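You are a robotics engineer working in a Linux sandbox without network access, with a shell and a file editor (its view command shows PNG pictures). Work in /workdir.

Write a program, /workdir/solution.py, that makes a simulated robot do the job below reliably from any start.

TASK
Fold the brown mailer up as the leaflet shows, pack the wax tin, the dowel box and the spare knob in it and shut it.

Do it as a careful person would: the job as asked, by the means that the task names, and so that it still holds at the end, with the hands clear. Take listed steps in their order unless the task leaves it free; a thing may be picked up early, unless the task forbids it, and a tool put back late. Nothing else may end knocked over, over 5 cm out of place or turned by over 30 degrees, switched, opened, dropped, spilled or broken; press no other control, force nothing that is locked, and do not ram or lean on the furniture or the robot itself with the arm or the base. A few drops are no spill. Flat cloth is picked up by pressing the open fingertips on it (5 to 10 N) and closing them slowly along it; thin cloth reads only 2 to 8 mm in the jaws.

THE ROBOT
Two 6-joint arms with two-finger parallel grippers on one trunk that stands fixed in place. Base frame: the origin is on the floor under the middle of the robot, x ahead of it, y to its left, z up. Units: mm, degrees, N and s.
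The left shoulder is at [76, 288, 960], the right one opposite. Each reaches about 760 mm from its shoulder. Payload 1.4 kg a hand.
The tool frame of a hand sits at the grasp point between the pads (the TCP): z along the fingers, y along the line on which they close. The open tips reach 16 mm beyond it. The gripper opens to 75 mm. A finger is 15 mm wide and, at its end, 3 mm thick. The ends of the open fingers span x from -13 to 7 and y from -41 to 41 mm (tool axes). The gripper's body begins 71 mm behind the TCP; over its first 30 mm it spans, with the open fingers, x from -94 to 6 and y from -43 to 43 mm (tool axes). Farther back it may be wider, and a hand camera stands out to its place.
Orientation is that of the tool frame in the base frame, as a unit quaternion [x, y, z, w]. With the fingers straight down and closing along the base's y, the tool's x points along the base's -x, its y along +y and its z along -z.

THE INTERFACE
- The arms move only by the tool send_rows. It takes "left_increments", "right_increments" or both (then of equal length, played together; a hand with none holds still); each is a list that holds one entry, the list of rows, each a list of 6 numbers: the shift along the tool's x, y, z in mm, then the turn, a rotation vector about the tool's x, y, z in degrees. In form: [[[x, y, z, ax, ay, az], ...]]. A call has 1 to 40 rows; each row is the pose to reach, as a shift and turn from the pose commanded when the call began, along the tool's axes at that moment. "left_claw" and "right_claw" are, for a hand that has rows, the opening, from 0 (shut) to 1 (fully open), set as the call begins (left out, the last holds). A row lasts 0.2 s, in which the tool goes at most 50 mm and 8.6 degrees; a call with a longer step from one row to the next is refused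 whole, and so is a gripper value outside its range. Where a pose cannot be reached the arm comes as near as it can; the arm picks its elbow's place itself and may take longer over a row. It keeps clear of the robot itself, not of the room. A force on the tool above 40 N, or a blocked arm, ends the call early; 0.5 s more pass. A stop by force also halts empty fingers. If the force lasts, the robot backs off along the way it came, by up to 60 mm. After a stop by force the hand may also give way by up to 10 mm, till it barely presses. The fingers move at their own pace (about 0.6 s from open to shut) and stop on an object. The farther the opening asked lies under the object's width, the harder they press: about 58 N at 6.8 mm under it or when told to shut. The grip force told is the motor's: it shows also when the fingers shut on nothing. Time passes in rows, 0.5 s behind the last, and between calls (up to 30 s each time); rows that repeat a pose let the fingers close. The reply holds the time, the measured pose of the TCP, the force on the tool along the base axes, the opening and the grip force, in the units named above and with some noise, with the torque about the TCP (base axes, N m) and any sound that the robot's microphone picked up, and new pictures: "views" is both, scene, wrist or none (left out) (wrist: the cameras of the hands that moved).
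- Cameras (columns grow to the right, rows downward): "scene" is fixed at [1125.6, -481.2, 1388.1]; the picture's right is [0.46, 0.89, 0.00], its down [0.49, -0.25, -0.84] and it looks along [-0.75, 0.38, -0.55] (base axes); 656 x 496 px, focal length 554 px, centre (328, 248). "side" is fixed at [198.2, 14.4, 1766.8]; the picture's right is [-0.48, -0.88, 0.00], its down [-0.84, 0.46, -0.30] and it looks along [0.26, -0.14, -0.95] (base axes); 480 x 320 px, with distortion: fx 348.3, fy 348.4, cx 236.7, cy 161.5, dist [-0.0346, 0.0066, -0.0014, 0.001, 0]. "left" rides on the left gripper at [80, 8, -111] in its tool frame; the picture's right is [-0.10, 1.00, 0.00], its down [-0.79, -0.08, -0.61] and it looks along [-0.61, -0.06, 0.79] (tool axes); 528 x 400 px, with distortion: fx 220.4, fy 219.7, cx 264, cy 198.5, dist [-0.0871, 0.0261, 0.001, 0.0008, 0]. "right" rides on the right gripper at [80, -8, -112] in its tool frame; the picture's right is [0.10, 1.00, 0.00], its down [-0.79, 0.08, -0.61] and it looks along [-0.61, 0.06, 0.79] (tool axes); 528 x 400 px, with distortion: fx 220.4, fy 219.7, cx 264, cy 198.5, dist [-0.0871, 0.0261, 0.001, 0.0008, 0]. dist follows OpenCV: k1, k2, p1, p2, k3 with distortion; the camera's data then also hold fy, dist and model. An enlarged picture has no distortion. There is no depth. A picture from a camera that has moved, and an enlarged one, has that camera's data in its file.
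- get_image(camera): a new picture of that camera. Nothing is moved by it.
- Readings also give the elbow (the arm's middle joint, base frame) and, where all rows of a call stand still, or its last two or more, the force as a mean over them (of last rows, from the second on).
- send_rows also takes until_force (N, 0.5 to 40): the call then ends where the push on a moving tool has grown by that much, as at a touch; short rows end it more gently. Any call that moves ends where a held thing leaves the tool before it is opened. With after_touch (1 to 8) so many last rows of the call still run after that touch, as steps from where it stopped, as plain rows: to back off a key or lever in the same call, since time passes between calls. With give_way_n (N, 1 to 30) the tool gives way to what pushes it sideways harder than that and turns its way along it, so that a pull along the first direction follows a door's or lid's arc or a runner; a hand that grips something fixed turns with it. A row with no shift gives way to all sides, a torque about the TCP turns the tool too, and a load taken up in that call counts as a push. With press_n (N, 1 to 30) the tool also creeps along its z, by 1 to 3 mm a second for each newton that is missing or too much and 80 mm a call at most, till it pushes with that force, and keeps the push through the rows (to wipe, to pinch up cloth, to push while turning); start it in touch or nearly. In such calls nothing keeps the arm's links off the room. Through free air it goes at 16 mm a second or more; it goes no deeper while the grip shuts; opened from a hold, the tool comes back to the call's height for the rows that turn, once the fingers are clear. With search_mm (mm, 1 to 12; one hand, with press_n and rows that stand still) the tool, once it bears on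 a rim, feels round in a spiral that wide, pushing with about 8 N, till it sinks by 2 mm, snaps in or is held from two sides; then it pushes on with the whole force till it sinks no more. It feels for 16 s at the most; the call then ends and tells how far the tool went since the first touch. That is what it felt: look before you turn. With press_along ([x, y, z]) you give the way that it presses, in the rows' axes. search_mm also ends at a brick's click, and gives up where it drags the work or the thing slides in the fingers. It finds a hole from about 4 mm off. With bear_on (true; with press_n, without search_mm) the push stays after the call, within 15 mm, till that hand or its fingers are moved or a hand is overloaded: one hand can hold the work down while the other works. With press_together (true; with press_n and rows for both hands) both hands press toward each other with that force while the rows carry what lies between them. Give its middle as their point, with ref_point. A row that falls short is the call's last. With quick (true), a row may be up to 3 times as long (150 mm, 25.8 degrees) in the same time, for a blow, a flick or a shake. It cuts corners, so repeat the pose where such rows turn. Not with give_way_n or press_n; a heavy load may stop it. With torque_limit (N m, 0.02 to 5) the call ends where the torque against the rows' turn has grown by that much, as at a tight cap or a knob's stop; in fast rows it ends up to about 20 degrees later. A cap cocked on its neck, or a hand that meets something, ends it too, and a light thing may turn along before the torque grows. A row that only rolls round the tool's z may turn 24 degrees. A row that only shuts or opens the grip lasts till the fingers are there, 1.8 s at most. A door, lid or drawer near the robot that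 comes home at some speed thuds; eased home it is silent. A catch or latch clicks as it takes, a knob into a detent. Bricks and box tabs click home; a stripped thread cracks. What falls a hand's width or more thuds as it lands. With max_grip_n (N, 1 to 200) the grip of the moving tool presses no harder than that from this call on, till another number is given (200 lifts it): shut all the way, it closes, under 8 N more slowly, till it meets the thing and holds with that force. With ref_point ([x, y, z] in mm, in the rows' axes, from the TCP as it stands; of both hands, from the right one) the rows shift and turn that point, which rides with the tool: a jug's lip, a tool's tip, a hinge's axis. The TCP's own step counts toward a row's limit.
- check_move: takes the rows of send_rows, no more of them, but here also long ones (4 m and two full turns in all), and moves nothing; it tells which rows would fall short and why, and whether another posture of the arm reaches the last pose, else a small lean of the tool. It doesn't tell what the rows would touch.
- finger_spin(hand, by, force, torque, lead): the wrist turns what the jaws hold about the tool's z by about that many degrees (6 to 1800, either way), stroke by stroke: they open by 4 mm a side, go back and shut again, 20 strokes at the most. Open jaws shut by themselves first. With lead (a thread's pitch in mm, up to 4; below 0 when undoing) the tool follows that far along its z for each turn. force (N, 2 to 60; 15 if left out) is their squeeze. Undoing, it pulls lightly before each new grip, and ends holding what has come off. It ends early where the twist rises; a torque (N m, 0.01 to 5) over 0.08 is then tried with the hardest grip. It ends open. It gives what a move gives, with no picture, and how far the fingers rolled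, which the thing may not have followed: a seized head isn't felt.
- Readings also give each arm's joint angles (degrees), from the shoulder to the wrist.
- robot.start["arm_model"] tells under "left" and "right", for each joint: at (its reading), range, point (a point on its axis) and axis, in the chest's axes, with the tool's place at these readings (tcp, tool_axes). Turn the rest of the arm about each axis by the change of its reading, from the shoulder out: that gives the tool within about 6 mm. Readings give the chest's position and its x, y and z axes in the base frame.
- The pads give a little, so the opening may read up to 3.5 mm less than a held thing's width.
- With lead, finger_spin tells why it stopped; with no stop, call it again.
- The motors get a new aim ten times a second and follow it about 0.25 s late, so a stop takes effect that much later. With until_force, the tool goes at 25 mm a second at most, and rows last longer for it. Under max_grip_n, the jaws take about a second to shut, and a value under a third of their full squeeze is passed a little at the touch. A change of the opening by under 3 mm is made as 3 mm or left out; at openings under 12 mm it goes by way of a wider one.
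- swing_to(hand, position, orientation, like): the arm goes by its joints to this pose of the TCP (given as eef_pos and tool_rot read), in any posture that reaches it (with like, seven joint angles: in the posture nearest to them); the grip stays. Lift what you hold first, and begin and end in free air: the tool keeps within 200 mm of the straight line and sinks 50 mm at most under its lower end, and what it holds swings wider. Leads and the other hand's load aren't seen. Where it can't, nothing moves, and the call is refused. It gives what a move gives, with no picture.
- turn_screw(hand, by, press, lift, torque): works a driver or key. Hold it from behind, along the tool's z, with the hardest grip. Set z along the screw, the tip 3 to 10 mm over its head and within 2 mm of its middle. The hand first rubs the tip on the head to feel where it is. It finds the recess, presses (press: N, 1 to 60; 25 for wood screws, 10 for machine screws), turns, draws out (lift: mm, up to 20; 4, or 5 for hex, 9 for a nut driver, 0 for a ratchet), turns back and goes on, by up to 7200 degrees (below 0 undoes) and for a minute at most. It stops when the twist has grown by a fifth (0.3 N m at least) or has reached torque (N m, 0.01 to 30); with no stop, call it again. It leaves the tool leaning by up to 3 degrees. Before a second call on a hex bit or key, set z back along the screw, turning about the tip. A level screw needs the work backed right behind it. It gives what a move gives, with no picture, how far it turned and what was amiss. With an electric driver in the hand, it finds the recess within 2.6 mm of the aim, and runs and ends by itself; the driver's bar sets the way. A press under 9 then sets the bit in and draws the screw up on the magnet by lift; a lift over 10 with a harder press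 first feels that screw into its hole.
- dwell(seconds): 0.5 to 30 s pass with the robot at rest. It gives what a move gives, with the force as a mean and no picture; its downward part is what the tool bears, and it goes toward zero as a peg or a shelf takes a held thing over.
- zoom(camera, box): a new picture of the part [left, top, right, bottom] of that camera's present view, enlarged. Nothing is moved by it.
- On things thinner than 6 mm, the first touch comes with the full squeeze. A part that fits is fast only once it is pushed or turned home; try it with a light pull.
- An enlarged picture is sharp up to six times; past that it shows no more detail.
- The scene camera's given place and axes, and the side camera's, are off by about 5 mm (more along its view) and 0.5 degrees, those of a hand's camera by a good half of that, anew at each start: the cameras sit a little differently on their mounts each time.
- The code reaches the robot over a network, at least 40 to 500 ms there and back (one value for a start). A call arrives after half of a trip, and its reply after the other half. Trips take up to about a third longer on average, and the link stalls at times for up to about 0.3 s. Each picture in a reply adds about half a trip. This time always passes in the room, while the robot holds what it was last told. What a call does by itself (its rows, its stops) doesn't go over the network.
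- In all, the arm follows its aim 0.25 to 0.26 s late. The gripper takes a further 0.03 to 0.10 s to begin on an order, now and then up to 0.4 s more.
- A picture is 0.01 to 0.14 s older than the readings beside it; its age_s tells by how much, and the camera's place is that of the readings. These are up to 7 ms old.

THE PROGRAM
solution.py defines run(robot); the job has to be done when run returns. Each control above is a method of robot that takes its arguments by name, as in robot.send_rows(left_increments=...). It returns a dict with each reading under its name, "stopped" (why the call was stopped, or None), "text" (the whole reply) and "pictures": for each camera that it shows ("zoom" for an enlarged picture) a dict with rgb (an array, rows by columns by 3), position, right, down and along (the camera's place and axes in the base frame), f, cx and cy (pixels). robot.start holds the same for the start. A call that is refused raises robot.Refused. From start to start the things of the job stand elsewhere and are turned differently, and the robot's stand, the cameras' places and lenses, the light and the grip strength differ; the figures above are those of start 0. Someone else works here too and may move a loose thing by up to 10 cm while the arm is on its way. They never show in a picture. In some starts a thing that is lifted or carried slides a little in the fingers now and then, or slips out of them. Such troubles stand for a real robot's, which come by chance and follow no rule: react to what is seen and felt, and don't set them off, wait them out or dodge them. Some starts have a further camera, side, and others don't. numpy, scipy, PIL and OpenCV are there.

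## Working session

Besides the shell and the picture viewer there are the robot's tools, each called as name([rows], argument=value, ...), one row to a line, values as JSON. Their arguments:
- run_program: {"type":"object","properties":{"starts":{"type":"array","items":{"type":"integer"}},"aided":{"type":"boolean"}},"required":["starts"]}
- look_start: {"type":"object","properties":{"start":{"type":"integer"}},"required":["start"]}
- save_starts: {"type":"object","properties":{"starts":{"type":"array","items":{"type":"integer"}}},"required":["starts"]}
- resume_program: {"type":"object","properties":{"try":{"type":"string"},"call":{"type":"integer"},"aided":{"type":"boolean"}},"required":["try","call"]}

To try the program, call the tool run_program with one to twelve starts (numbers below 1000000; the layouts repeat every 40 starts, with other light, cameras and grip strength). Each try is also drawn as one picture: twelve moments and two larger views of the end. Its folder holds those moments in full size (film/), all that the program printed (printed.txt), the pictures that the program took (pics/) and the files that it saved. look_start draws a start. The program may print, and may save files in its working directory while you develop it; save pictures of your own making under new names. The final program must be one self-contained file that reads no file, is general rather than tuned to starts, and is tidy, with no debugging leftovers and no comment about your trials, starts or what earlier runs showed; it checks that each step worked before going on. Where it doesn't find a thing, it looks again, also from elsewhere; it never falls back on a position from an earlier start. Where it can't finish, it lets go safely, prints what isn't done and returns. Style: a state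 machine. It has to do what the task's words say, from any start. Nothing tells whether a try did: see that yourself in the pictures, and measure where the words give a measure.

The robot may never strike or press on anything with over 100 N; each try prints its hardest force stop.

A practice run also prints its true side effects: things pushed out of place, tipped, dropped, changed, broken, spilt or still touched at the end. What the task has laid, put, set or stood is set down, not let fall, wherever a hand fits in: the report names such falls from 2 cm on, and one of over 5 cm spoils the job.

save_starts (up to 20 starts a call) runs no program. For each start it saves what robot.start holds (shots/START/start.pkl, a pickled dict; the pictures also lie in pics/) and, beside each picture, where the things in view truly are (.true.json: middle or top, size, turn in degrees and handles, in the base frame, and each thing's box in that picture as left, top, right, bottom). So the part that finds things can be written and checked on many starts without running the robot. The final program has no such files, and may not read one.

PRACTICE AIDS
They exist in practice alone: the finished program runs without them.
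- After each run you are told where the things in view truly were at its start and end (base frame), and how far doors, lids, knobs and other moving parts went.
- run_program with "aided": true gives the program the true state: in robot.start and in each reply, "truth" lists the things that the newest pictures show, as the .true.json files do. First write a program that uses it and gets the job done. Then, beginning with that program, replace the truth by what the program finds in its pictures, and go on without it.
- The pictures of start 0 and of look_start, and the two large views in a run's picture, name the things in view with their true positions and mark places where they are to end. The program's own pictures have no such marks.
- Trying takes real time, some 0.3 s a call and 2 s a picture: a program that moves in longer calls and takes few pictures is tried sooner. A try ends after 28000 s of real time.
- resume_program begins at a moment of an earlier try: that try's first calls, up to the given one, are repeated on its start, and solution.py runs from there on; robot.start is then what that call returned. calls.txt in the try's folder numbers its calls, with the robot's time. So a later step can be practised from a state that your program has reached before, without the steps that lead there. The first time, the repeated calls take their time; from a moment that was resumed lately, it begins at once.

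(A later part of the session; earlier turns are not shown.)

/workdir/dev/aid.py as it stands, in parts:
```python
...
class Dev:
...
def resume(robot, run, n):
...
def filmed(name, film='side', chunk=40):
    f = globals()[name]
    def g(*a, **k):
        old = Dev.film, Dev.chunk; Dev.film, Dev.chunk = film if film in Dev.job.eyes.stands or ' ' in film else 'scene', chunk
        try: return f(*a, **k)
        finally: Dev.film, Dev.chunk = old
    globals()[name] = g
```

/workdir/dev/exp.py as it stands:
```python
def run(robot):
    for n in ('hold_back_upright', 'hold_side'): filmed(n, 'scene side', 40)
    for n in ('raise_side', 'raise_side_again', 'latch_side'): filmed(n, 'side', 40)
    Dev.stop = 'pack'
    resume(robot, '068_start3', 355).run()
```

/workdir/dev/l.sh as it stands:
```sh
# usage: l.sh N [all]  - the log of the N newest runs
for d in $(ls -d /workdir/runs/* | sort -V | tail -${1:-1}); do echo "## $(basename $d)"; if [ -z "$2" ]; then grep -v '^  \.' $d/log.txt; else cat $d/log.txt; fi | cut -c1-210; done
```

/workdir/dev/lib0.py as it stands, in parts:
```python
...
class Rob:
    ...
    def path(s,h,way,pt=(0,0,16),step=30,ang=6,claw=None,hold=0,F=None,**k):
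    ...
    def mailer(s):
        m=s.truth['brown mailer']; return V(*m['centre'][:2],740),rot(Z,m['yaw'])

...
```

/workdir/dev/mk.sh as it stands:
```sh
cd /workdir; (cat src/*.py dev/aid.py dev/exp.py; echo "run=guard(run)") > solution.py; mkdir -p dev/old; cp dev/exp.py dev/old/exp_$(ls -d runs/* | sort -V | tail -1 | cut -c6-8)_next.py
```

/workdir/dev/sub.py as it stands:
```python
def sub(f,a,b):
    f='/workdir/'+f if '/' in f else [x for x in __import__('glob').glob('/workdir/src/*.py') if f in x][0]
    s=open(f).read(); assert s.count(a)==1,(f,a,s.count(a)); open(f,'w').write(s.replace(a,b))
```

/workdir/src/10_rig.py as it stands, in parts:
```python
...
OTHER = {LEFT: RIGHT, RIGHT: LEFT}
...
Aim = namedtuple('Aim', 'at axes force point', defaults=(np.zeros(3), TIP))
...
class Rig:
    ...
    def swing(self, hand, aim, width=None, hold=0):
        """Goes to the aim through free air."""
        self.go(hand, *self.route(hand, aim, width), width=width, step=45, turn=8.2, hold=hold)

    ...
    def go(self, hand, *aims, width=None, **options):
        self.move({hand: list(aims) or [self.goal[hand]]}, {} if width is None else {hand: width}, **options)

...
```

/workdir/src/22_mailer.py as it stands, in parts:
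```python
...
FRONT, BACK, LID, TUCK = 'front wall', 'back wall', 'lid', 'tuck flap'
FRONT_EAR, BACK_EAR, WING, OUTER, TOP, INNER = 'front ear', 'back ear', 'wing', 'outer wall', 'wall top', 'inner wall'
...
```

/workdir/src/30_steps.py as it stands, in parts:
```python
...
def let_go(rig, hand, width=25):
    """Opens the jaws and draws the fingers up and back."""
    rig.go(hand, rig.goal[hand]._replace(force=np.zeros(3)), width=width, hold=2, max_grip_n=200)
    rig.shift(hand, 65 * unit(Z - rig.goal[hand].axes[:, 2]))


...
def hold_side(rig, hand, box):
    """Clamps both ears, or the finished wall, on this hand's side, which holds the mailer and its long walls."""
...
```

resume_program(try="068_start3", call=355, aided=true)

```text
start 3: the program ran to its end; ended at 977 s after 128 calls; force stops 1, the hardest at 42 N; side effects: none; picture: runs/070_start3/film.png
truly, at the start (base frame, mm): brown mailer middle [489.0, -19.0, 741.0], turned -82.0 degrees; wax tin middle [566.0, 342.0, 750.0], turned -134.0 degrees; brown mailer inside top [493.0, -18.0, 742.0], turned -82.0 degrees; dowel box middle [570.0, -324.0, 750.0], turned -114.0 degrees; spare knob middle [504.0, -441.0, 751.0], turned 94.0 degrees; brown mailer left front ear middle [392.0, 86.0, 741.0], turned to -0.0 degrees (shut 90.0, open 0.0); brown mailer left outer wall middle [472.0, 103.0, 741.0], turned to 0.0 degrees (shut 90.0, open 0.0); brown mailer left wall top middle [468.0, 132.0, 741.0], turned to 0.0 degrees (shut 90.0, open 0.0); brown mailer front wall middle [408.0, -31.0, 741.0], turned to 0.0 degrees (shut 90.0, open 0.0); brown mailer right front ear middle [426.0, -147.0, 741.0], turned to -0.0 degrees (shut 90.0, open 0.0); brown mailer left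 inner wall middle [463.0, 161.0, 741.0], turned to 0.0 degrees (shut 90.0, open 0.0); brown mailer right wall top middle [511.0, -169.0, 741.0], turned to 0.0 degrees (shut 90.0, open 0.0); brown mailer right inner wall middle [515.0, -198.0, 741.0], turned to 0.0 degrees (shut 90.0, open 0.0); brown mailer right outer wall middle [507.0, -140.0, 741.0], turned to 0.0 degrees (shut 90.0, open 0.0); brown mailer left back ear middle [553.0, 110.0, 741.0], turned to 0.0 degrees (shut 90.0, open 0.0); brown mailer back wall middle [572.0, -7.0, 741.0], turned to -0.0 degrees (shut 90.0, open 0.0)
truly, at the end (base frame, mm): brown mailer middle [410.0, 84.0, 769.0], turned -110.0 degrees; wax tin middle [430.0, 442.0, 750.0], turned -134.0 degrees; brown mailer inside top [414.0, 82.0, 768.0], turned -110.0 degrees; dowel box middle [393.0, -487.0, 750.0], turned -135.0 degrees; spare knob middle [503.0, -442.0, 751.0], turned 94.0 degrees; brown mailer front wall middle [376.0, 96.0, 822.0], turned to 85.0 degrees (shut 90.0, open 0.0); brown mailer right inner wall middle [398.0, -57.0, 830.0], turned to 2.1 degrees (shut 90.0, open 0.0); brown mailer left front ear middle [428.0, 179.0, 810.0], turned to 84.1 degrees (shut 90.0, open 0.0); brown mailer right wall top middle [385.0, -49.0, 805.0], turned to 35.8 degrees (shut 90.0, open 0.0); brown mailer right front ear middle [365.0, 2.0, 810.0], turned to 93.0 degrees (shut 90.0, open 0.0); brown mailer right outer wall middle [381.0, -27.0, 786.0], turned to 46.3 degrees (shut 90.0, open 0.0); brown mailer left outer wall middle [454.0, 198.0, 774.0], turned to 10.8 degrees (shut 90.0, open 0.0); brown mailer left wall top middle [466.0, 224.0, 779.0], turned to 0.2 degrees (shut 90.0, open 0.0); brown mailer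 left inner wall middle [479.0, 250.0, 783.0], turned to 0.1 degrees (shut 90.0, open 0.0); brown mailer right back ear middle [443.0, -44.0, 760.0], turned to 49.7 degrees (shut 90.0, open 0.0); brown mailer left back ear middle [513.0, 152.0, 765.0], turned to 76.1 degrees (shut 90.0, open 0.0)
truly, parts that move: brown mailer left front ear turns from 90 (shut) to 0 (open) degrees: -0 at the start, -0 to 104.4 on the way, 84.1 at the end; brown mailer left outer wall turns from 90 (shut) to 0 (open) degrees: 0 at the start, 0 to 41.6 on the way, 10.8 at the end; brown mailer left wall top turns from 90 (shut) to 0 (open) degrees: 0 at the start, 0 to 0.2 on the way, 0.2 at the end; brown mailer front wall turns from 90 (shut) to 0 (open) degrees: 0 at the start, 0 to 91.9 on the way, 85 at the end; brown mailer right front ear turns from 90 (shut) to 0 (open) degrees: -0 at the start, -0 to 96.3 on the way, 93 at the end; brown mailer left inner wall turns from 90 (shut) to 0 (open) degrees: 0 at the start, 0 to 0.1 on the way, 0.1 at the end; brown mailer right wall top turns from 90 (shut) to 0 (open) degrees: 0 at the start, -1.5 to 69.4 on the way, 35.8 at the end; brown mailer right inner wall turns from 90 (shut) to 0 (open) degrees: 0 at the start, -1.5 to 7.6 on the way, 2.1 at the end
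In "sides": a move was stopped (stopped in row 4 (right hand): the force on the tool passed its limit at 42 N (the readings are from after the stop); the commanded pose is now the measured one).
Not done: could not find the mailer; the mailer is not packed and shut.
```

```bash
cd /workdir; sh dev/l.sh 1 all
```

```text
## 070_start3
  . 359 hold_back_.go r w40 e[0 0 0] F[-1  0  0] 418,1,-90 fw=89 bw=74 rfe=93 rbe=90 lfe=93 lbe=91
  . 362 hold_back_.grip r w1 e[0 0 0] F[ 0 -1  2] 418,1,-90
  . 365 hold_back_.go r w1 e[1 1 1] F[1 1 2] 421,2,-90 bw=89
  . 369 hold_side.go l w44 e[ 2 -1  0] F[1 0 0] 421,2,-90
  . 372 hold_side.grip l w1 e[ 0  0 -1] F[1 1 0] 421,2,-90
  . 375 hold_side.go l w1 e[-1  1 -2] F[ 1 -1  5] 420,2,-90
  . 376 sides.let_go r w40 e[1 1 1] F[-1  0  0] 
  . 377 sides.let_go r w40 e[ 0  0 -2] F[ 0 -1 -1] 
  . 379 raise_side.go l w2 e[ 0  4 -4] F[-1 -1 10] 421,8,-90 rfe=96 rbe=87 lfe=87 lbe=87 low=21
  . 382 raise_side.go r w1 e[10 -9  1] F[  0 -16   7] 404,-12,-116 fw=66 rbe=11 lfe=62 lbe=76 low=17
  . 384 raise_side.move r w1 e[  3  -9 -11] F[ 2 -6 -2] l w1 e[ 0 12 -1] F[3 8 8] 385,2,-109 rfe=84 rbe=26 lfe=72 low=3
  . 386 raise_side.go r w1 e[ -3 -15 -14] F[ 3 -4 -5] 387,4,-106 rbe=45 lfe=74 low=0
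  . 388 raise_side.go r w30 e[-1 -1 -1] F[1 0 0] 387,2,-106 rbe=25
  . 390 raise_side.go r w30 e[-1  0  0] F[0 0 0] 387,1,-106 bw=47
  . 392 latch_side.go r w30 e[0 1 0] F[0 1 1] 387,1,-106
  . 394 latch_side.go r w0 e[-1 -1 -1] F[0 1 0] 387,1,-106
  . 396 latch_side.go r w0 e[-24 -11 -12] F[1 0 2] 387,1,-106
  . 398 latch_side.go r w0 e[-25 -12  -9] F[-2 -2 12] 387,1,-106
  . 400 latch_side.go r w0 e[-24 -12  -7] F[-6 -3 25] 387,1,-106
  . 402 latch_side.let_go r w24 e[-20 -21  -4] F[-10  -5  22] 387,1,-105 fw=92
  . 404 latch_side.let_go r w25 e[ 0 -2 -1] F[0 0 0] 388,1,-105
  . 405 sides.let_go l w40 e[ 1  1 -1] F[0 1 0] 
  . 406 sides.let_go l w40 e[ 1 -1 -3] F[2 0 0] 
LOOK 16 n412 t854 q0.09 381,6,-105.6 d[ 0.3  2.9 -0.7] POSE!! bw~62! rfe=84+3! rbe=24+65!!! rwt=0+89! riw=0-88! lfe=76+14! low~5!! (3s)
STATE sides 355..412 t854 real118
  . 416 hold_back_.go r w40 e[-1  0  0] F[1 0 0] 388,1,-105 fw=87 low=7
  . 419 hold_back_.grip r w0 e[-1 -1  0] F[0 1 0] 388,1,-105
  . 422 hold_back_.go r w0 e[-1  0 -1] F[ 0  0 -1] 388,1,-105
  . 426 hold_side.go l w44 e[ 1  0 -1] F[0 0 1] 388,1,-105
  . 429 hold_side.grip l w1 e[ 1  0 -1] F[0 0 1] 387,0,-105 lfe=89
  . 432 hold_side.go l w1 e[-2  1 -3] F[1 0 7] 386,1,-104
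  . 433 sides.let_go r w40 e[-1  0 -2] F[1 0 0] 
  . 434 sides.let_go r w40 e[-1  0 -2] F[ 0 -1 -1] 
  . 436 raise_side.go l w1 e[-4  5 -7] F[ 0 -3  5] 381,9,-106 fw=90 rfe=74 row=-8 lfe=84 low=21
  . 439 raise_side.go r w0 e[0 1 0] F[0 0 1] 379,10,-107 row=-1
  . 441 raise_side.move r w0 e[ 0 -7 -9] F[ 0 -2 -3] l w1 e[ 1  1 -1] F[-1  5  9] 380,-1,-109 fw=87 rfe=78 rbe=34 row=27 rwt=22 riw=8 low=11
  . 443 raise_side.go r w0 e[-2 -4 -4] F[ 1  0 -3] 376,4,-107 fw=92 rfe=89 rbe=70 row=67 rwt=9 riw=2 lfe=88
  . 445 raise_side.go r w30 e[-2 -3 -4] F[ 0  0 -2] 385,7,-102 rbe=80 row=79 lfe=93
  . 447 raise_side.go r w30 e[ 7 -2  5] F[-6 -8 14] 393,17,-98 rfe=93 rbe=102 row=91 rwt=69 riw=7 lfe=99
   text 448 stopped in row 4 (right hand): the force on the tool passed its limit at 42 N (the readings are from after the stop); the commanded pose is now the me
  . 449 latch_side.go r w30 e[0 0 0] F[ 0 -3  6] 407,25,-91 rbe=97 rwt=63 riw=5 lfe=104
STATE sides 412..449 t909 real182
>> In "sides": a move was stopped (stopped in row 4 (right hand): the force on the tool passed its limit at 42 N (the readings are from after the stop); the commanded pose is now the measured one).
  . 450 release.grip l w19 e[-2  0 -2] F[0 1 0] 
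  . 451 release.shift l w19 e[-1 -2 -3] F[ 1 -1  0] 
  . 452 release.grip r w48 e[-2  2 -1] F[ 1 -1  5] 
  . 453 release.shift r w48 e[-8  1 -8] F[ 0  0 -1] 
LOOK 17 n463 t927 q-0.33 408,77,-108.7 d[ 5.3 -9.1  1.2] fw=85+7! bw~63 rfe=93-10! rbe=50-27! row=46+35! rwt=36+51! riw=2-92! lfe=84-9! lbe=76+16! low=11-5!!! (4s)
LOOK 18 n469 t936 q-0.23 445,86,70.1 d[  43.     0.5 -180. ] fw=85-10! bw~82 rfe=93-9! rbe=50-26! row=46+37! rwt=36+51! riw=2-51! lfe=84-9! lbe=76+16! low=11-8!!! (3s)
LOOK 19 n475 t949 q-0.38 464,21,4.0 d[ 61.5 -64.6 113.9] fw=85-9! bw=31+38! rfe=93-9! rbe=50-25! row=46-46! rwt=36+51! riw=2-92! lfe=84-9! lbe~91 low=11-4!!! (4s)
LOOK 20 n481 t963 q-0.17 414,86,-108.6 d[11.3  0.1  1.3]! bw~65 rfe=93-9! rbe=50-27! row=46+7! rwt=36+54! riw=2-48! lfe=84-9! lbe=76+15! low=11-6!!! (4s)
>> Not done: could not find the mailer; the mailer is not packed and shut.
END n483 t976 real250
```

```bash
cd /workdir; python - <<'EOF'
import sys; sys.path.insert(0,'dev')
from sub import sub
sub('30_','''    rig.go(helper, Aim(edge + roll @ (level.at - edge), roll @ level.axes, level.force))
    rig.swing(hand, tip(235, 110, 62, 0, 10), 0)
''','''    rig.swing(hand, tip(235, 110, 62, 0, 10), 0)
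    rig.go(helper, Aim(edge + roll @ (level.at - edge), roll @ level.axes, level.force))
''')
EOF
sh dev/mk.sh
```

```text
(no output)
```

resume_program(try="068_start3", call=355, aided=true)

```text
start 3: the program ran to its end; ended at 920 s after 96 calls; force stops 0; side effects: none; picture: runs/071_start3/film.png
truly, at the start (base frame, mm): brown mailer middle [489.0, -19.0, 741.0], turned -82.0 degrees; wax tin middle [566.0, 342.0, 750.0], turned -134.0 degrees; brown mailer inside top [493.0, -18.0, 742.0], turned -82.0 degrees; dowel box middle [570.0, -324.0, 750.0], turned -114.0 degrees; spare knob middle [504.0, -441.0, 751.0], turned 94.0 degrees; brown mailer left front ear middle [392.0, 86.0, 741.0], turned to -0.0 degrees (shut 90.0, open 0.0); brown mailer left outer wall middle [472.0, 103.0, 741.0], turned to 0.0 degrees (shut 90.0, open 0.0); brown mailer left wall top middle [468.0, 132.0, 741.0], turned to 0.0 degrees (shut 90.0, open 0.0); brown mailer front wall middle [408.0, -31.0, 741.0], turned to 0.0 degrees (shut 90.0, open 0.0); brown mailer right front ear middle [426.0, -147.0, 741.0], turned to -0.0 degrees (shut 90.0, open 0.0); brown mailer left inner wall middle [463.0, 161.0, 741.0], turned to 0.0 degrees (shut 90.0, open 0.0); brown mailer right wall top middle [511.0, -169.0, 741.0], turned to 0.0 degrees (shut 90.0, open 0.0); brown mailer right inner wall middle [515.0, -198.0, 741.0], turned to 0.0 degrees (shut 90.0, open 0.0); brown mailer right outer wall middle [507.0, -140.0, 741.0], turned to 0.0 degrees (shut 90.0, open 0.0); brown mailer left back ear middle [553.0, 110.0, 741.0], turned to 0.0 degrees (shut 90.0, open 0.0); brown mailer back wall middle [572.0, -7.0, 741.0], turned to -0.0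 degrees (shut 90.0, open 0.0)
truly, at the end (base frame, mm): brown mailer middle [424.0, -1.0, 741.0], turned -90.0 degrees; wax tin middle [430.0, 442.0, 750.0], turned -134.0 degrees; brown mailer inside top [428.0, -1.0, 742.0], turned -90.0 degrees; dowel box middle [393.0, -487.0, 750.0], turned -135.0 degrees; spare knob middle [503.0, -442.0, 751.0], turned 94.0 degrees; brown mailer tuck flap middle [483.0, -1.0, 929.0], turned to 0.1 degrees (shut 90.0, open 0.0); brown mailer right lid wing middle [481.0, -109.0, 852.0], turned to -0.4 degrees (shut 90.0, open 0.0); brown mailer left lid wing middle [483.0, 106.0, 852.0], turned to -1.0 degrees (shut 90.0, open 0.0); brown mailer right wall top middle [423.0, -95.0, 795.0], turned to 89.0 degrees (shut 90.0, open 0.0); brown mailer left wall top middle [424.0, 93.0, 795.0], turned to 88.6 degrees (shut 90.0, open 0.0); brown mailer right front ear middle [391.0, -94.0, 767.0], turned to 89.5 degrees (shut 90.0, open 0.0); brown mailer right outer wall middle [423.0, -97.0, 768.0], turned to 89.5 degrees (shut 90.0, open 0.0); brown mailer lid middle [481.0, -1.0, 850.0], turned to 0.2 degrees (shut 90.0, open 0.0); brown mailer right inner wall middle [423.0, -92.0, 769.0], turned to 91.4 degrees (shut 90.0, open 0.0); brown mailer left front ear middle [392.0, 93.0, 767.0], turned to 89.5 degrees (shut 90.0, open 0.0); brown mailer left outer wall middle [424.0, 95.0, 768.0], turned to 89.5 degrees (shut 90.0, open 0.0)
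truly, parts that move: brown mailer left front ear turns from 90 (shut) to 0 (open) degrees: -0 at the start, -0 to 93.1 on the way, 89.5 at the end; brown mailer left outer wall turns from 90 (shut) to 0 (open) degrees: 0 at the start, 0 to 90.5 on the way, 89.5 at the end; brown mailer left wall top turns from 90 (shut) to 0 (open) degrees: 0 at the start, 0 to 101.4 on the way, 88.6 at the end; brown mailer front wall turns from 90 (shut) to 0 (open) degrees: 0 at the start, 0 to 89 on the way, 89 at the end; brown mailer right front ear turns from 90 (shut) to 0 (open) degrees: -0 at the start, -0 to 93.2 on the way, 89.5 at the end; brown mailer left inner wall turns from 90 (shut) to 0 (open) degrees: 0 at the start, 0 to 108.3 on the way, 91.8 at the end; brown mailer right wall top turns from 90 (shut) to 0 (open) degrees: 0 at the start, -0.4 to 100.9 on the way, 89 at the end; brown mailer right inner wall turns from 90 (shut) to 0 (open) degrees: 0 at the start, 0 to 108.2 on the way, 91.4 at the end
Not done: could not go on (dev stop at pack 449); the mailer is not packed and shut.
```

```bash
cd /workdir; sh dev/l.sh 1 all
```

```text
## 071_start3
  . 359 hold_back_.go r w40 e[0 0 0] F[0 0 1] 418,1,-90 fw=89 bw=74 rfe=93 rbe=90 lfe=93 lbe=91
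  . 362 hold_back_.grip r w1 e[0 1 0] F[0 0 0] 418,2,-89
  . 365 hold_back_.go r w1 e[2 1 1] F[1 0 2] 420,2,-89 bw=89
  . 369 hold_side.go l w44 e[ 1 -1 -1] F[-1  0  0] 420,2,-90
  . 372 hold_side.grip l w1 e[ 1  0 -1] F[0 0 1] 421,2,-90
  . 375 hold_side.go l w1 e[ 0  1 -2] F[1 1 6] 420,2,-90
  . 376 sides.let_go r w40 e[0 0 0] F[1 0 0] 
  . 377 sides.let_go r w40 e[ 0  1 -2] F[ 0  1 -1] 
  . 380 raise_side.go l w1 e[ 0  4 -3] F[-2  1  8] 420,9,-90 lfe=88 lbe=88 low=23
  . 382 raise_side.go r w0 e[ 0 -2 -1] F[ 2  0 -1] 420,9,-90
  . 384 raise_side.move r w0 e[ 0 -1 -2] F[ 2  0 -2] l w1 e[ 0  1 -2] F[-1  1  5] 422,1,-90 row=45 rwt=4 riw=4 lfe=90 lbe=90 low=9
  . 386 raise_side.go r w0 e[-1 -2 -3] F[-1 -1  0] 421,1,-90 row=72 rwt=1 riw=1
  . 388 raise_side.go r w30 e[-2 -2 -2] F[ 0  0 -2] 421,1,-90 row=84
  . 390 raise_side.go r w30 e[ 2 -1  1] F[-1 -1  2] 423,3,-89 row=90 rwt=89 riw=8
  . 392 latch_side.go r w30 e[4 5 3] F[-1  1  2] 423,3,-89 rfe=92 rwt=101 riw=44
  . 394 latch_side.go r w6 e[4 4 4] F[1 2 5] 423,6,-89 rfe=90 rwt=72 riw=108 lfe=92 lbe=92
   text 395  heard: click, click
  . 396 latch_side.go r w6 e[1 3 3] F[-2  0 18] 423,6,-89 rwt=89 riw=91
  . 398 latch_side.let_go r w25 e[-1  0  0] F[-2 -1  0] 421,6,-90
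  . 400 latch_side.let_go r w25 e[ 0  0 -1] F[ 1  1 -1] 421,6,-90
  . 401 sides.let_go l w40 e[ 1  1 -2] F[0 0 0] 
  . 402 sides.let_go l w40 e[ 1 -1 -3] F[ 0  0 -1] 
LOOK 16 n408 t849 q0.60 415,6,-89.7 d[ 2.1 -1.3  0.2] fw~88 bw~88 rfe=90+6 row=90-0 rwt=89-5 riw=91+10! low~5 (11s)
STATE sides 355..408 t849 real108
  . 412 hold_side.go r w44 e[-1  1  0] F[-1  0  1] 421,6,-90
  . 415 hold_side.grip r w6 e[0 0 0] F[0 2 1] 421,7,-90
  . 418 hold_side.go r w6 e[-2  1 -1] F[0 0 3] 421,7,-90
  . 421 raise_side.go r w6 e[-1 -1 -1] F[2 2 6] 421,-2,-89
  . 423 raise_side.go l w0 e[ 1 -1 -2] F[1 1 0] 421,-2,-89
  . 425 raise_side.move l w0 e[ 1  1 -3] F[ 1  0 -1] r w6 e[-2  0 -1] F[-3  0  8] 421,6,-90 low=45 lwt=4 liw=4
  . 427 raise_side.go l w0 e[ 0  1 -3] F[1 0 0] 421,6,-90 low=73 lwt=1 liw=1
  . 429 raise_side.go l w30 e[ 0  2 -4] F[ 0  1 -2] 421,6,-90 low=87
  . 431 raise_side.go l w30 e[ 3 -2  0] F[1 1 2] 423,0,-90 low=90 lwt=88 liw=8
  . 433 latch_side.go l w30 e[ 5 -5  1] F[-1  0  2] 423,0,-90 lwt=101 liw=46
  . 435 latch_side.go l w6 e[ 5 -4  1] F[ 1 -1  4] 424,-2,-90 lfe=90 lbe=90 lwt=72 liw=108
   text 436  heard: click, click
  . 437 latch_side.go l w6 e[ 2 -3  2] F[ 0  0 18] 424,-2,-90 lwt=89 liw=92
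  . 439 latch_side.let_go l w25 e[ 0  0 -2] F[0 0 0] 424,-1,-90
  . 441 latch_side.let_go l w25 e[ 0  0 -3] F[ 0  0 -1] 424,-1,-90
  . 442 sides.let_go r w40 e[ 0 -1 -1] F[ 0 -1  0] 
  . 443 sides.let_go r w40 e[ 0  1 -3] F[ 0  0 -1] 
LOOK 17 n449 t909 q0.69 418,-0,-90.7 d[ 1.8 -0.8 -0.7] fw~89 bw~89 rfe=90+7 lfe=90+2 low=90-0 lwt=89-2 liw~91 (9s)
STATE sides 408..449 t909 real197
>> Not done: could not go on (dev stop at pack 449); the mailer is not packed and shut.
END n451 t919 real200
```

```bash
cd /workdir; python - <<'EOF'
import sys; sys.path.insert(0,'dev')
from sub import sub
sub('30_','''def hold_back_upright(rig, hand, box, wall):''','''def hold_back_upright(rig, hand, box, wall, upright=88.5):''')
sub('30_','''np.linspace(0, 88.5 - wall, 4)''','''np.linspace(0, upright - wall, 4)''')
sub('40_','''            loose = mailer[OUTER, -side] < 82 and mailer[OUTER, side] < 30
            if loose:
                hold_back_upright(rig, hand, box, mailer[BACK])
            hold_side(rig, OTHER[hand], box)
            if loose:
                let_go(rig, hand, 40)
            (raise_side if mailer[OUTER, side] < 30 else raise_side_again)(rig, hand, box)
''','''            flat, first = mailer[OUTER, side] < 30, mailer[OUTER, -side] < 82
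            if first:
                hold_back_upright(rig, hand if flat else OTHER[hand], box, mailer[BACK], 88.5 if flat else 94)
            if first and not flat:
                let_go(rig, OTHER[hand], 40)
            hold_side(rig, OTHER[hand], box)
            if first and flat:
                let_go(rig, hand, 40)
            (raise_side if flat else raise_side_again)(rig, hand, box)
''')
sub('30_','wall, upright=88.5):','wall, angle):')
sub('30_','upright - wall, 4)','angle - wall, 4)')
EOF
cat > dev/exp.py <<'EOF'
def run(robot):
    global hold_back_upright
    real = hold_back_upright
    def first(rig, hand, box, wall, to):
        global hold_back_upright
        hold_back_upright = real; filmed('hold_back_upright', 'side', 40); real(rig, hand, box, wall, wall + 3)
    hold_back_upright = first
    for n in ('raise_side_again', 'latch_side'): filmed(n, 'side', 3)
    Dev.stop = 'pack'
    job = resume(robot, '068_start3', 355); job.tries['roll the left side wall in'] = 9; job.run()
EOF
sh dev/mk.sh
```

```text
(no output)
```

resume_program(try="068_start3", call=355, aided=true)

```text
start 3: the program ran to its end; ended at 1079 s after 199 calls; force stops 0; side effects: none; picture: runs/072_start3/film.png
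truly, at the start (base frame, mm): brown mailer middle [489.0, -19.0, 741.0], turned -82.0 degrees; wax tin middle [566.0, 342.0, 750.0], turned -134.0 degrees; brown mailer inside top [493.0, -18.0, 742.0], turned -82.0 degrees; dowel box middle [570.0, -324.0, 750.0], turned -114.0 degrees; spare knob middle [504.0, -441.0, 751.0], turned 94.0 degrees; brown mailer left front ear middle [392.0, 86.0, 741.0], turned to -0.0 degrees (shut 90.0, open 0.0); brown mailer left outer wall middle [472.0, 103.0, 741.0], turned to 0.0 degrees (shut 90.0, open 0.0); brown mailer left wall top middle [468.0, 132.0, 741.0], turned to 0.0 degrees (shut 90.0, open 0.0); brown mailer front wall middle [408.0, -31.0, 741.0], turned to 0.0 degrees (shut 90.0, open 0.0); brown mailer right front ear middle [426.0, -147.0, 741.0], turned to -0.0 degrees (shut 90.0, open 0.0); brown mailer left inner wall middle [463.0, 161.0, 741.0], turned to 0.0 degrees (shut 90.0, open 0.0); brown mailer right wall top middle [511.0, -169.0, 741.0], turned to 0.0 degrees (shut 90.0, open 0.0); brown mailer right inner wall middle [515.0, -198.0, 741.0], turned to 0.0 degrees (shut 90.0, open 0.0); brown mailer right outer wall middle [507.0, -140.0, 741.0], turned to 0.0 degrees (shut 90.0, open 0.0); brown mailer left back ear middle [553.0, 110.0, 741.0], turned to 0.0 degrees (shut 90.0, open 0.0); brown mailer back wall middle [572.0, -7.0, 741.0], turned to -0.0 degrees (shut 90.0, open 0.0)
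truly, at the end (base frame, mm): brown mailer middle [416.0, -2.0, 741.0], turned -97.0 degrees; wax tin middle [430.0, 442.0, 750.0], turned -134.0 degrees; brown mailer inside top [420.0, -3.0, 742.0], turned -97.0 degrees; dowel box middle [393.0, -487.0, 750.0], turned -135.0 degrees; spare knob middle [503.0, -442.0, 751.0], turned 94.0 degrees; brown mailer right lid wing middle [470.0, -117.0, 851.0], turned to -0.4 degrees (shut 90.0, open 0.0); brown mailer tuck flap middle [489.0, -11.0, 928.0], turned to 0.1 degrees (shut 90.0, open 0.0); brown mailer right inner wall middle [404.0, -107.0, 799.0], turned to 69.8 degrees (shut 90.0, open 0.0); brown mailer right wall top middle [401.0, -131.0, 786.0], turned to 34.2 degrees (shut 90.0, open 0.0); brown mailer left lid wing middle [495.0, 97.0, 851.0], turned to -1.0 degrees (shut 90.0, open 0.0); brown mailer right front ear middle [374.0, -91.0, 767.0], turned to 89.4 degrees (shut 90.0, open 0.0); brown mailer right outer wall middle [403.0, -114.0, 762.0], turned to 51.7 degrees (shut 90.0, open 0.0); brown mailer lid middle [482.0, -10.0, 849.0], turned to -0.1 degrees (shut 90.0, open 0.0); brown mailer left front ear middle [395.0, 94.0, 767.0], turned to 90.0 degrees (shut 90.0, open 0.0); brown mailer right back ear middle [439.0, -99.0, 769.0], turned to 88.6 degrees (shut 90.0, open 0.0); brown mailer left inner wall middle [437.0, 177.0, 750.0], turned to 0.1 degrees (shut 90.0, open 0.0)
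truly, parts that move: brown mailer left front ear turns from 90 (shut) to 0 (open) degrees: -0 at the start, -0 to 93 on the way, 90 at the end; brown mailer left outer wall turns from 90 (shut) to 0 (open) degrees: 0 at the start, 0 to 23.4 on the way, 6 at the end; brown mailer left wall top turns from 90 (shut) to 0 (open) degrees: 0 at the start, 0 to 0.2 on the way, 0.1 at the end; brown mailer front wall turns from 90 (shut) to 0 (open) degrees: 0 at the start, 0 to 91.6 on the way, 88.5 at the end; brown mailer right front ear turns from 90 (shut) to 0 (open) degrees: -0 at the start, -0 to 104.5 on the way, 89.4 at the end; brown mailer left inner wall turns from 90 (shut) to 0 (open) degrees: 0 at the start, 0 to 0.1 on the way, 0.1 at the end; brown mailer right wall top turns from 90 (shut) to 0 (open) degrees: 0 at the start, -0.4 to 62.5 on the way, 34.2 at the end; brown mailer right inner wall turns from 90 (shut) to 0 (open) degrees: 0 at the start, 0 to 125.5 on the way, 69.8 at the end
Not done: could not roll the right side wall in; the mailer is not packed and shut.
```

```bash
cd /workdir; sh dev/l.sh 1 all | tail -n +14 | cut -c1-150
```

```text
  . 371 raise_side.go r w30 e[-2 -2 -2] F[ 0  0 -2] 
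  . 372 raise_side.go r w30 e[3 0 3] F[ 0 -2  4] 
  . 374   r w30 [66 -8 38] F[0 0 2] 420,1,-91 fw=89 bw=78 rfe=93 rbe=92 row=90 rwt=45 riw=90 lfe=87 lbe=86 low=9
  . 376 latch_side.go r w30 e[6 6 5] F[1 1 4] 420,1,-91 rbe=90 rwt=42 riw=102
  . 378 latch_side.go r w8 e[7 2 4] F[-1 -1  4] 420,1,-91 rfe=90 rwt=51 riw=125 lfe=84 lbe=84
  . 380 latch_side.go r w7 e[3 1 3] F[ 1  2 14] 419,1,-91 fw=91 rwt=57 riw=121 lfe=81 lbe=80 low=7
  . 382 latch_side.go r w7 e[2 1 2] F[ 1  0 12] 418,1,-91 rwt=59 low=4
  . 384 latch_side.go r w7 e[1 1 1] F[ 2  1 10] 418,1,-91 riw=119 low=2
  . 386 latch_side.let_go r w25 e[-1  2 -1] F[-2  0  0] 413,-2,-93 rwt=52 riw=112
  . 388 latch_side.let_go r w24 e[-1  0 -2] F[ 1 -1 -2] 412,-2,-94 row=61 rwt=32 riw=73
  . 389 sides.let_go l w40 e[ 1  1 -2] F[0 0 1] 
  . 390 sides.let_go l w40 e[ 1 -1 -3] F[ 1 -1 -1] 
LOOK 16 n396 t845 q0.64 406,-1,-93.7 d[ 1.3 -0.7  0.2] fw~88 bw~81 rfe=90+3 row=51-0 rwt=31+54! riw=69-68! lfe=82+5 low~5 (9s)
STATE sides 355..396 t845 real113
  . 399 hold_back_.go l w40 e[ 1 -1 -1] F[-1  1  0] 412,-2,-94 fw=89 bw=81 row=51 riw=69 low=6
  . 401 hold_back_.grip l w1 e[ 1 -1 -1] F[-1 -2  1] 412,-4,-94 lbe=90
  . 403 hold_back_.go l w1 e[ 3 -2  1] F[-1  0  6] 418,-6,-93 bw=92
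  . 404 sides.let_go l w40 e[ 3 -1  1] F[0 0 1] 
  . 405 sides.let_go l w40 e[ 2 -2 -2] F[1 0 0] 
  . 407 hold_side.go l w44 e[ 1  0 -1] F[0 0 0] 
  . 408 hold_side.grip l w1 e[ 0 -1 -1] F[0 0 0] 
  . 409 hold_side.go l w1 e[-1  0 -3] F[-2  0  5] 
  . 412   r w46 [180 -14  55] F[0 0 1] 415,-5,-94 bw=85 lfe=89
  . 414   r w46 [159 -15  31] F[ 1 -1  0] 415,-5,-94
  . 416   r w46 [120 -14  32] F[ 1  0 -1] 415,-5,-94 row=60 riw=74
  . 418 raise_side.go r w46 e[-1 -2 -2] F[ 2 -1 -1] 415,-5,-94 row=85 riw=70
  . 420 raise_side.go r w46 e[-1 -2 -2] F[ 0 -1  0] 415,-4,-94
  . 422   r w30 [ 71 -20  55] F[ 0 -1 -1] 415,-4,-94 row=89 rwt=36 riw=79
  . 424 raise_side.go r w30 e[-2 -1 -2] F[ 0 -1 -1] 415,-4,-94 row=88
  . 426   r w30 [ 70 -12  35] F[-1 -1  0] 415,-4,-94 rwt=44 riw=97
  . 428 latch_side.go r w30 e[2 1 2] F[-1  0  1] 415,-4,-94 rwt=45 riw=103
  . 430 latch_side.go r w5 e[2 0 0] F[0 2 1] 416,-2,-94 row=90 rwt=58 riw=121 lfe=91
  . 432 latch_side.go r w6 e[-2 -1  2] F[ 0  0 18] 415,-2,-94
  . 434 latch_side.go r w6 e[-2  0  0] F[ 0  0 12] 415,-2,-94 rwt=61 riw=119
  . 436 latch_side.go r w6 e[-4  0 -2] F[3 0 7] 415,-2,-94
  . 438 latch_side.let_go r w25 e[0 1 1] F[-1  0  1] 414,-2,-95 rwt=52 riw=116
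  . 440 latch_side.let_go r w25 e[-1  0  0] F[1 1 0] 414,-2,-95 row=57 rwt=33 riw=72
  . 441 sides.let_go l w40 e[ 0  0 -3] F[ 0  0 -1] 
  . 442 sides.let_go l w40 e[ 1 -1 -3] F[0 0 0] 
LOOK 17 n448 t921 q0.65 407,-1,-94.8 d[ 0.8 -0.7  0.1] fw~88 bw~85 rwt=33+54! riw=70-67! lfe=90-0 (7s)
STATE sides 396..448 t921 real225
  . 451 hold_back_.go l w40 e[ 1  0 -1] F[0 0 1] 414,-2,-95 row=52 riw=70
  . 453 hold_back_.grip l w1 e[ 1  0 -1] F[-1  0  0] 413,-3,-95
  . 455 hold_back_.go l w1 e[ 3 -2  2] F[-1  1  6] 418,-5,-94 bw=92
  . 456 sides.let_go l w40 e[ 2 -1  0] F[0 1 0] 
  . 457 sides.let_go l w40 e[ 1 -1 -2] F[ 2  0 -1] 
  . 459 hold_side.go l w44 e[ 1  0 -1] F[ 0 -1  0] 
  . 460 hold_side.grip l w1 e[ 0 -1 -2] F[0 0 3] 
  . 461 hold_side.go l w1 e[-1 -1 -3] F[ 3 -1  6] 
  . 464   r w46 [181 -14  56] F[ 0 -1  0] 417,-4,-95 bw=85 lfe=89
  . 466   r w46 [159 -15  30] F[ 0 -1  0] 417,-4,-95
  . 468   r w46 [119 -14  33] F[ 1  0 -1] 417,-4,-95 row=60 riw=74
  . 470 raise_side.go r w46 e[ 0 -1 -2] F[ 1 -1 -1] 417,-4,-95 row=86 riw=70
  . 472 raise_side.go r w46 e[-2 -2 -2] F[-1 -1 -2] 417,-4,-95
  . 474   r w30 [ 71 -20  55] F[0 0 0] 417,-4,-94 row=89 rwt=36 riw=77
  . 476 raise_side.go r w30 e[-2 -1 -2] F[ 0 -1 -1] 417,-4,-94 row=87
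  . 478   r w30 [ 70 -14  34] F[0 0 1] 417,-4,-94 rwt=45 riw=97
  . 480 latch_side.go r w30 e[1 2 1] F[-1  0  1] 417,-4,-94 rwt=46 riw=103
  . 482 latch_side.go r w5 e[1 1 0] F[2 1 1] 418,0,-95 row=90 rwt=60 riw=120 lfe=91
  . 484 latch_side.go r w6 e[-2  0  1] F[ 0  1 16] 417,0,-95
  . 486 latch_side.go r w6 e[-2  0  1] F[ 0  2 12] 417,0,-95
  . 488 latch_side.go r w6 e[-4  1 -2] F[2 0 8] 417,-1,-95 rwt=62 riw=118
  . 490 latch_side.let_go r w25 e[0 1 0] F[ 1 -1 -1] 415,-1,-96 rwt=54 riw=116
  . 492 latch_side.let_go r w25 e[-1  0 -1] F[ 1  0 -1] 415,-1,-96 row=58 rwt=34 riw=72
  . 493 sides.let_go l w40 e[ 2  0 -1] F[-1  0  1] 
  . 494 sides.let_go l w40 e[ 1 -1 -3] F[ 0 -1 -1] 
LOOK 18 n500 t996 q0.64 409,-1,-95.9 d[ 1.2 -1.3 -0. ] fw~88 bw~85 rfe=89+4 rbe=89+5 rwt=34+53! riw=70-68! (6s)
STATE sides 448..500 t996 real337
  . 503 hold_back_.go l w40 e[ 0 -1 -1] F[-1  0  0] 415,-1,-96 row=52 riw=70
  . 505 hold_back_.grip l w1 e[ 0 -2  0] F[-2  0  1] 414,-4,-96
  . 507 hold_back_.go l w1 e[ 3 -2  2] F[-1  1  6] 418,-6,-96 bw=92
  . 508 sides.let_go l w40 e[ 1 -1 -1] F[-1  1  0] 
  . 509 sides.let_go l w40 e[ 2 -2 -2] F[ 1  0 -2] 
  . 511 hold_side.go l w44 e[ 1  0 -1] F[1 1 0] 
  . 512 hold_side.grip l w1 e[ 1  0 -1] F[-1  0  2] 
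  . 513 hold_side.go l w1 e[ 0 -1 -2] F[ 0 -2  4] 
  . 516   r w46 [181 -15  55] F[ 0 -1  1] 417,-5,-96 bw=85 lfe=89
  . 518   r w46 [160 -15  31] F[-1  1  0] 417,-5,-96
  . 520   r w46 [120 -16  32] F[2 0 0] 417,-5,-96 row=59 riw=74
  . 522 raise_side.go r w46 e[-1 -1 -2] F[ 0 -1  1] 417,-5,-96 row=86 riw=70
  . 524 raise_side.go r w46 e[-2 -2 -3] F[ 0 -2  0] 417,-5,-96
  . 526   r w30 [ 72 -19  56] F[ 0  0 -3] 417,-4,-96 row=89 rwt=37 riw=78
  . 528 raise_side.go r w30 e[-3 -1 -2] F[ 0 -1  0] 417,-4,-96
  . 530   r w30 [ 71 -13  34] F[-2 -1  1] 417,-4,-96 row=87 rwt=45 riw=96
  . 532 latch_side.go r w30 e[0 1 1] F[-1  0  1] 417,-4,-96 rwt=47 riw=102
  . 534 latch_side.go r w5 e[1 0 0] F[1 1 1] 418,-1,-96 row=90 rwt=60 riw=120 lfe=91
  . 536 latch_side.go r w6 e[-3  0  1] F[-1 -1 18] 418,-1,-96
  . 538 latch_side.go r w6 e[-3  0  0] F[ 0  0 15] 418,-1,-96 rwt=62 riw=118
  . 540 latch_side.go r w6 e[-4  0 -2] F[2 2 8] 418,-1,-96
  . 542 latch_side.let_go r w25 e[-1  0 -1] F[0 0 0] 416,-2,-97 rwt=54 riw=115
  . 544 latch_side.let_go r w25 e[ 0 -1 -1] F[ 0  0 -1] 416,-2,-97 row=57 rwt=34 riw=72
  . 545 sides.let_go l w40 e[ 0  0 -2] F[ 0 -1  0] 
  . 546 sides.let_go l w40 e[ 1 -1 -2] F[ 2 -1  0] 
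LOOK 19 n552 t1070 q0.66 410,-2,-96.7 d[ 1.3 -1.2  0.2] fw~88 bw~85 rfe=89+5 rbe=89+5 rwt=34+52! riw=70-57! (3s)
STATE sides 500..552 t1070 real448
>> Not done: could not roll the right side wall in; the mailer is not packed and shut.
END n554 t1078 real451
```

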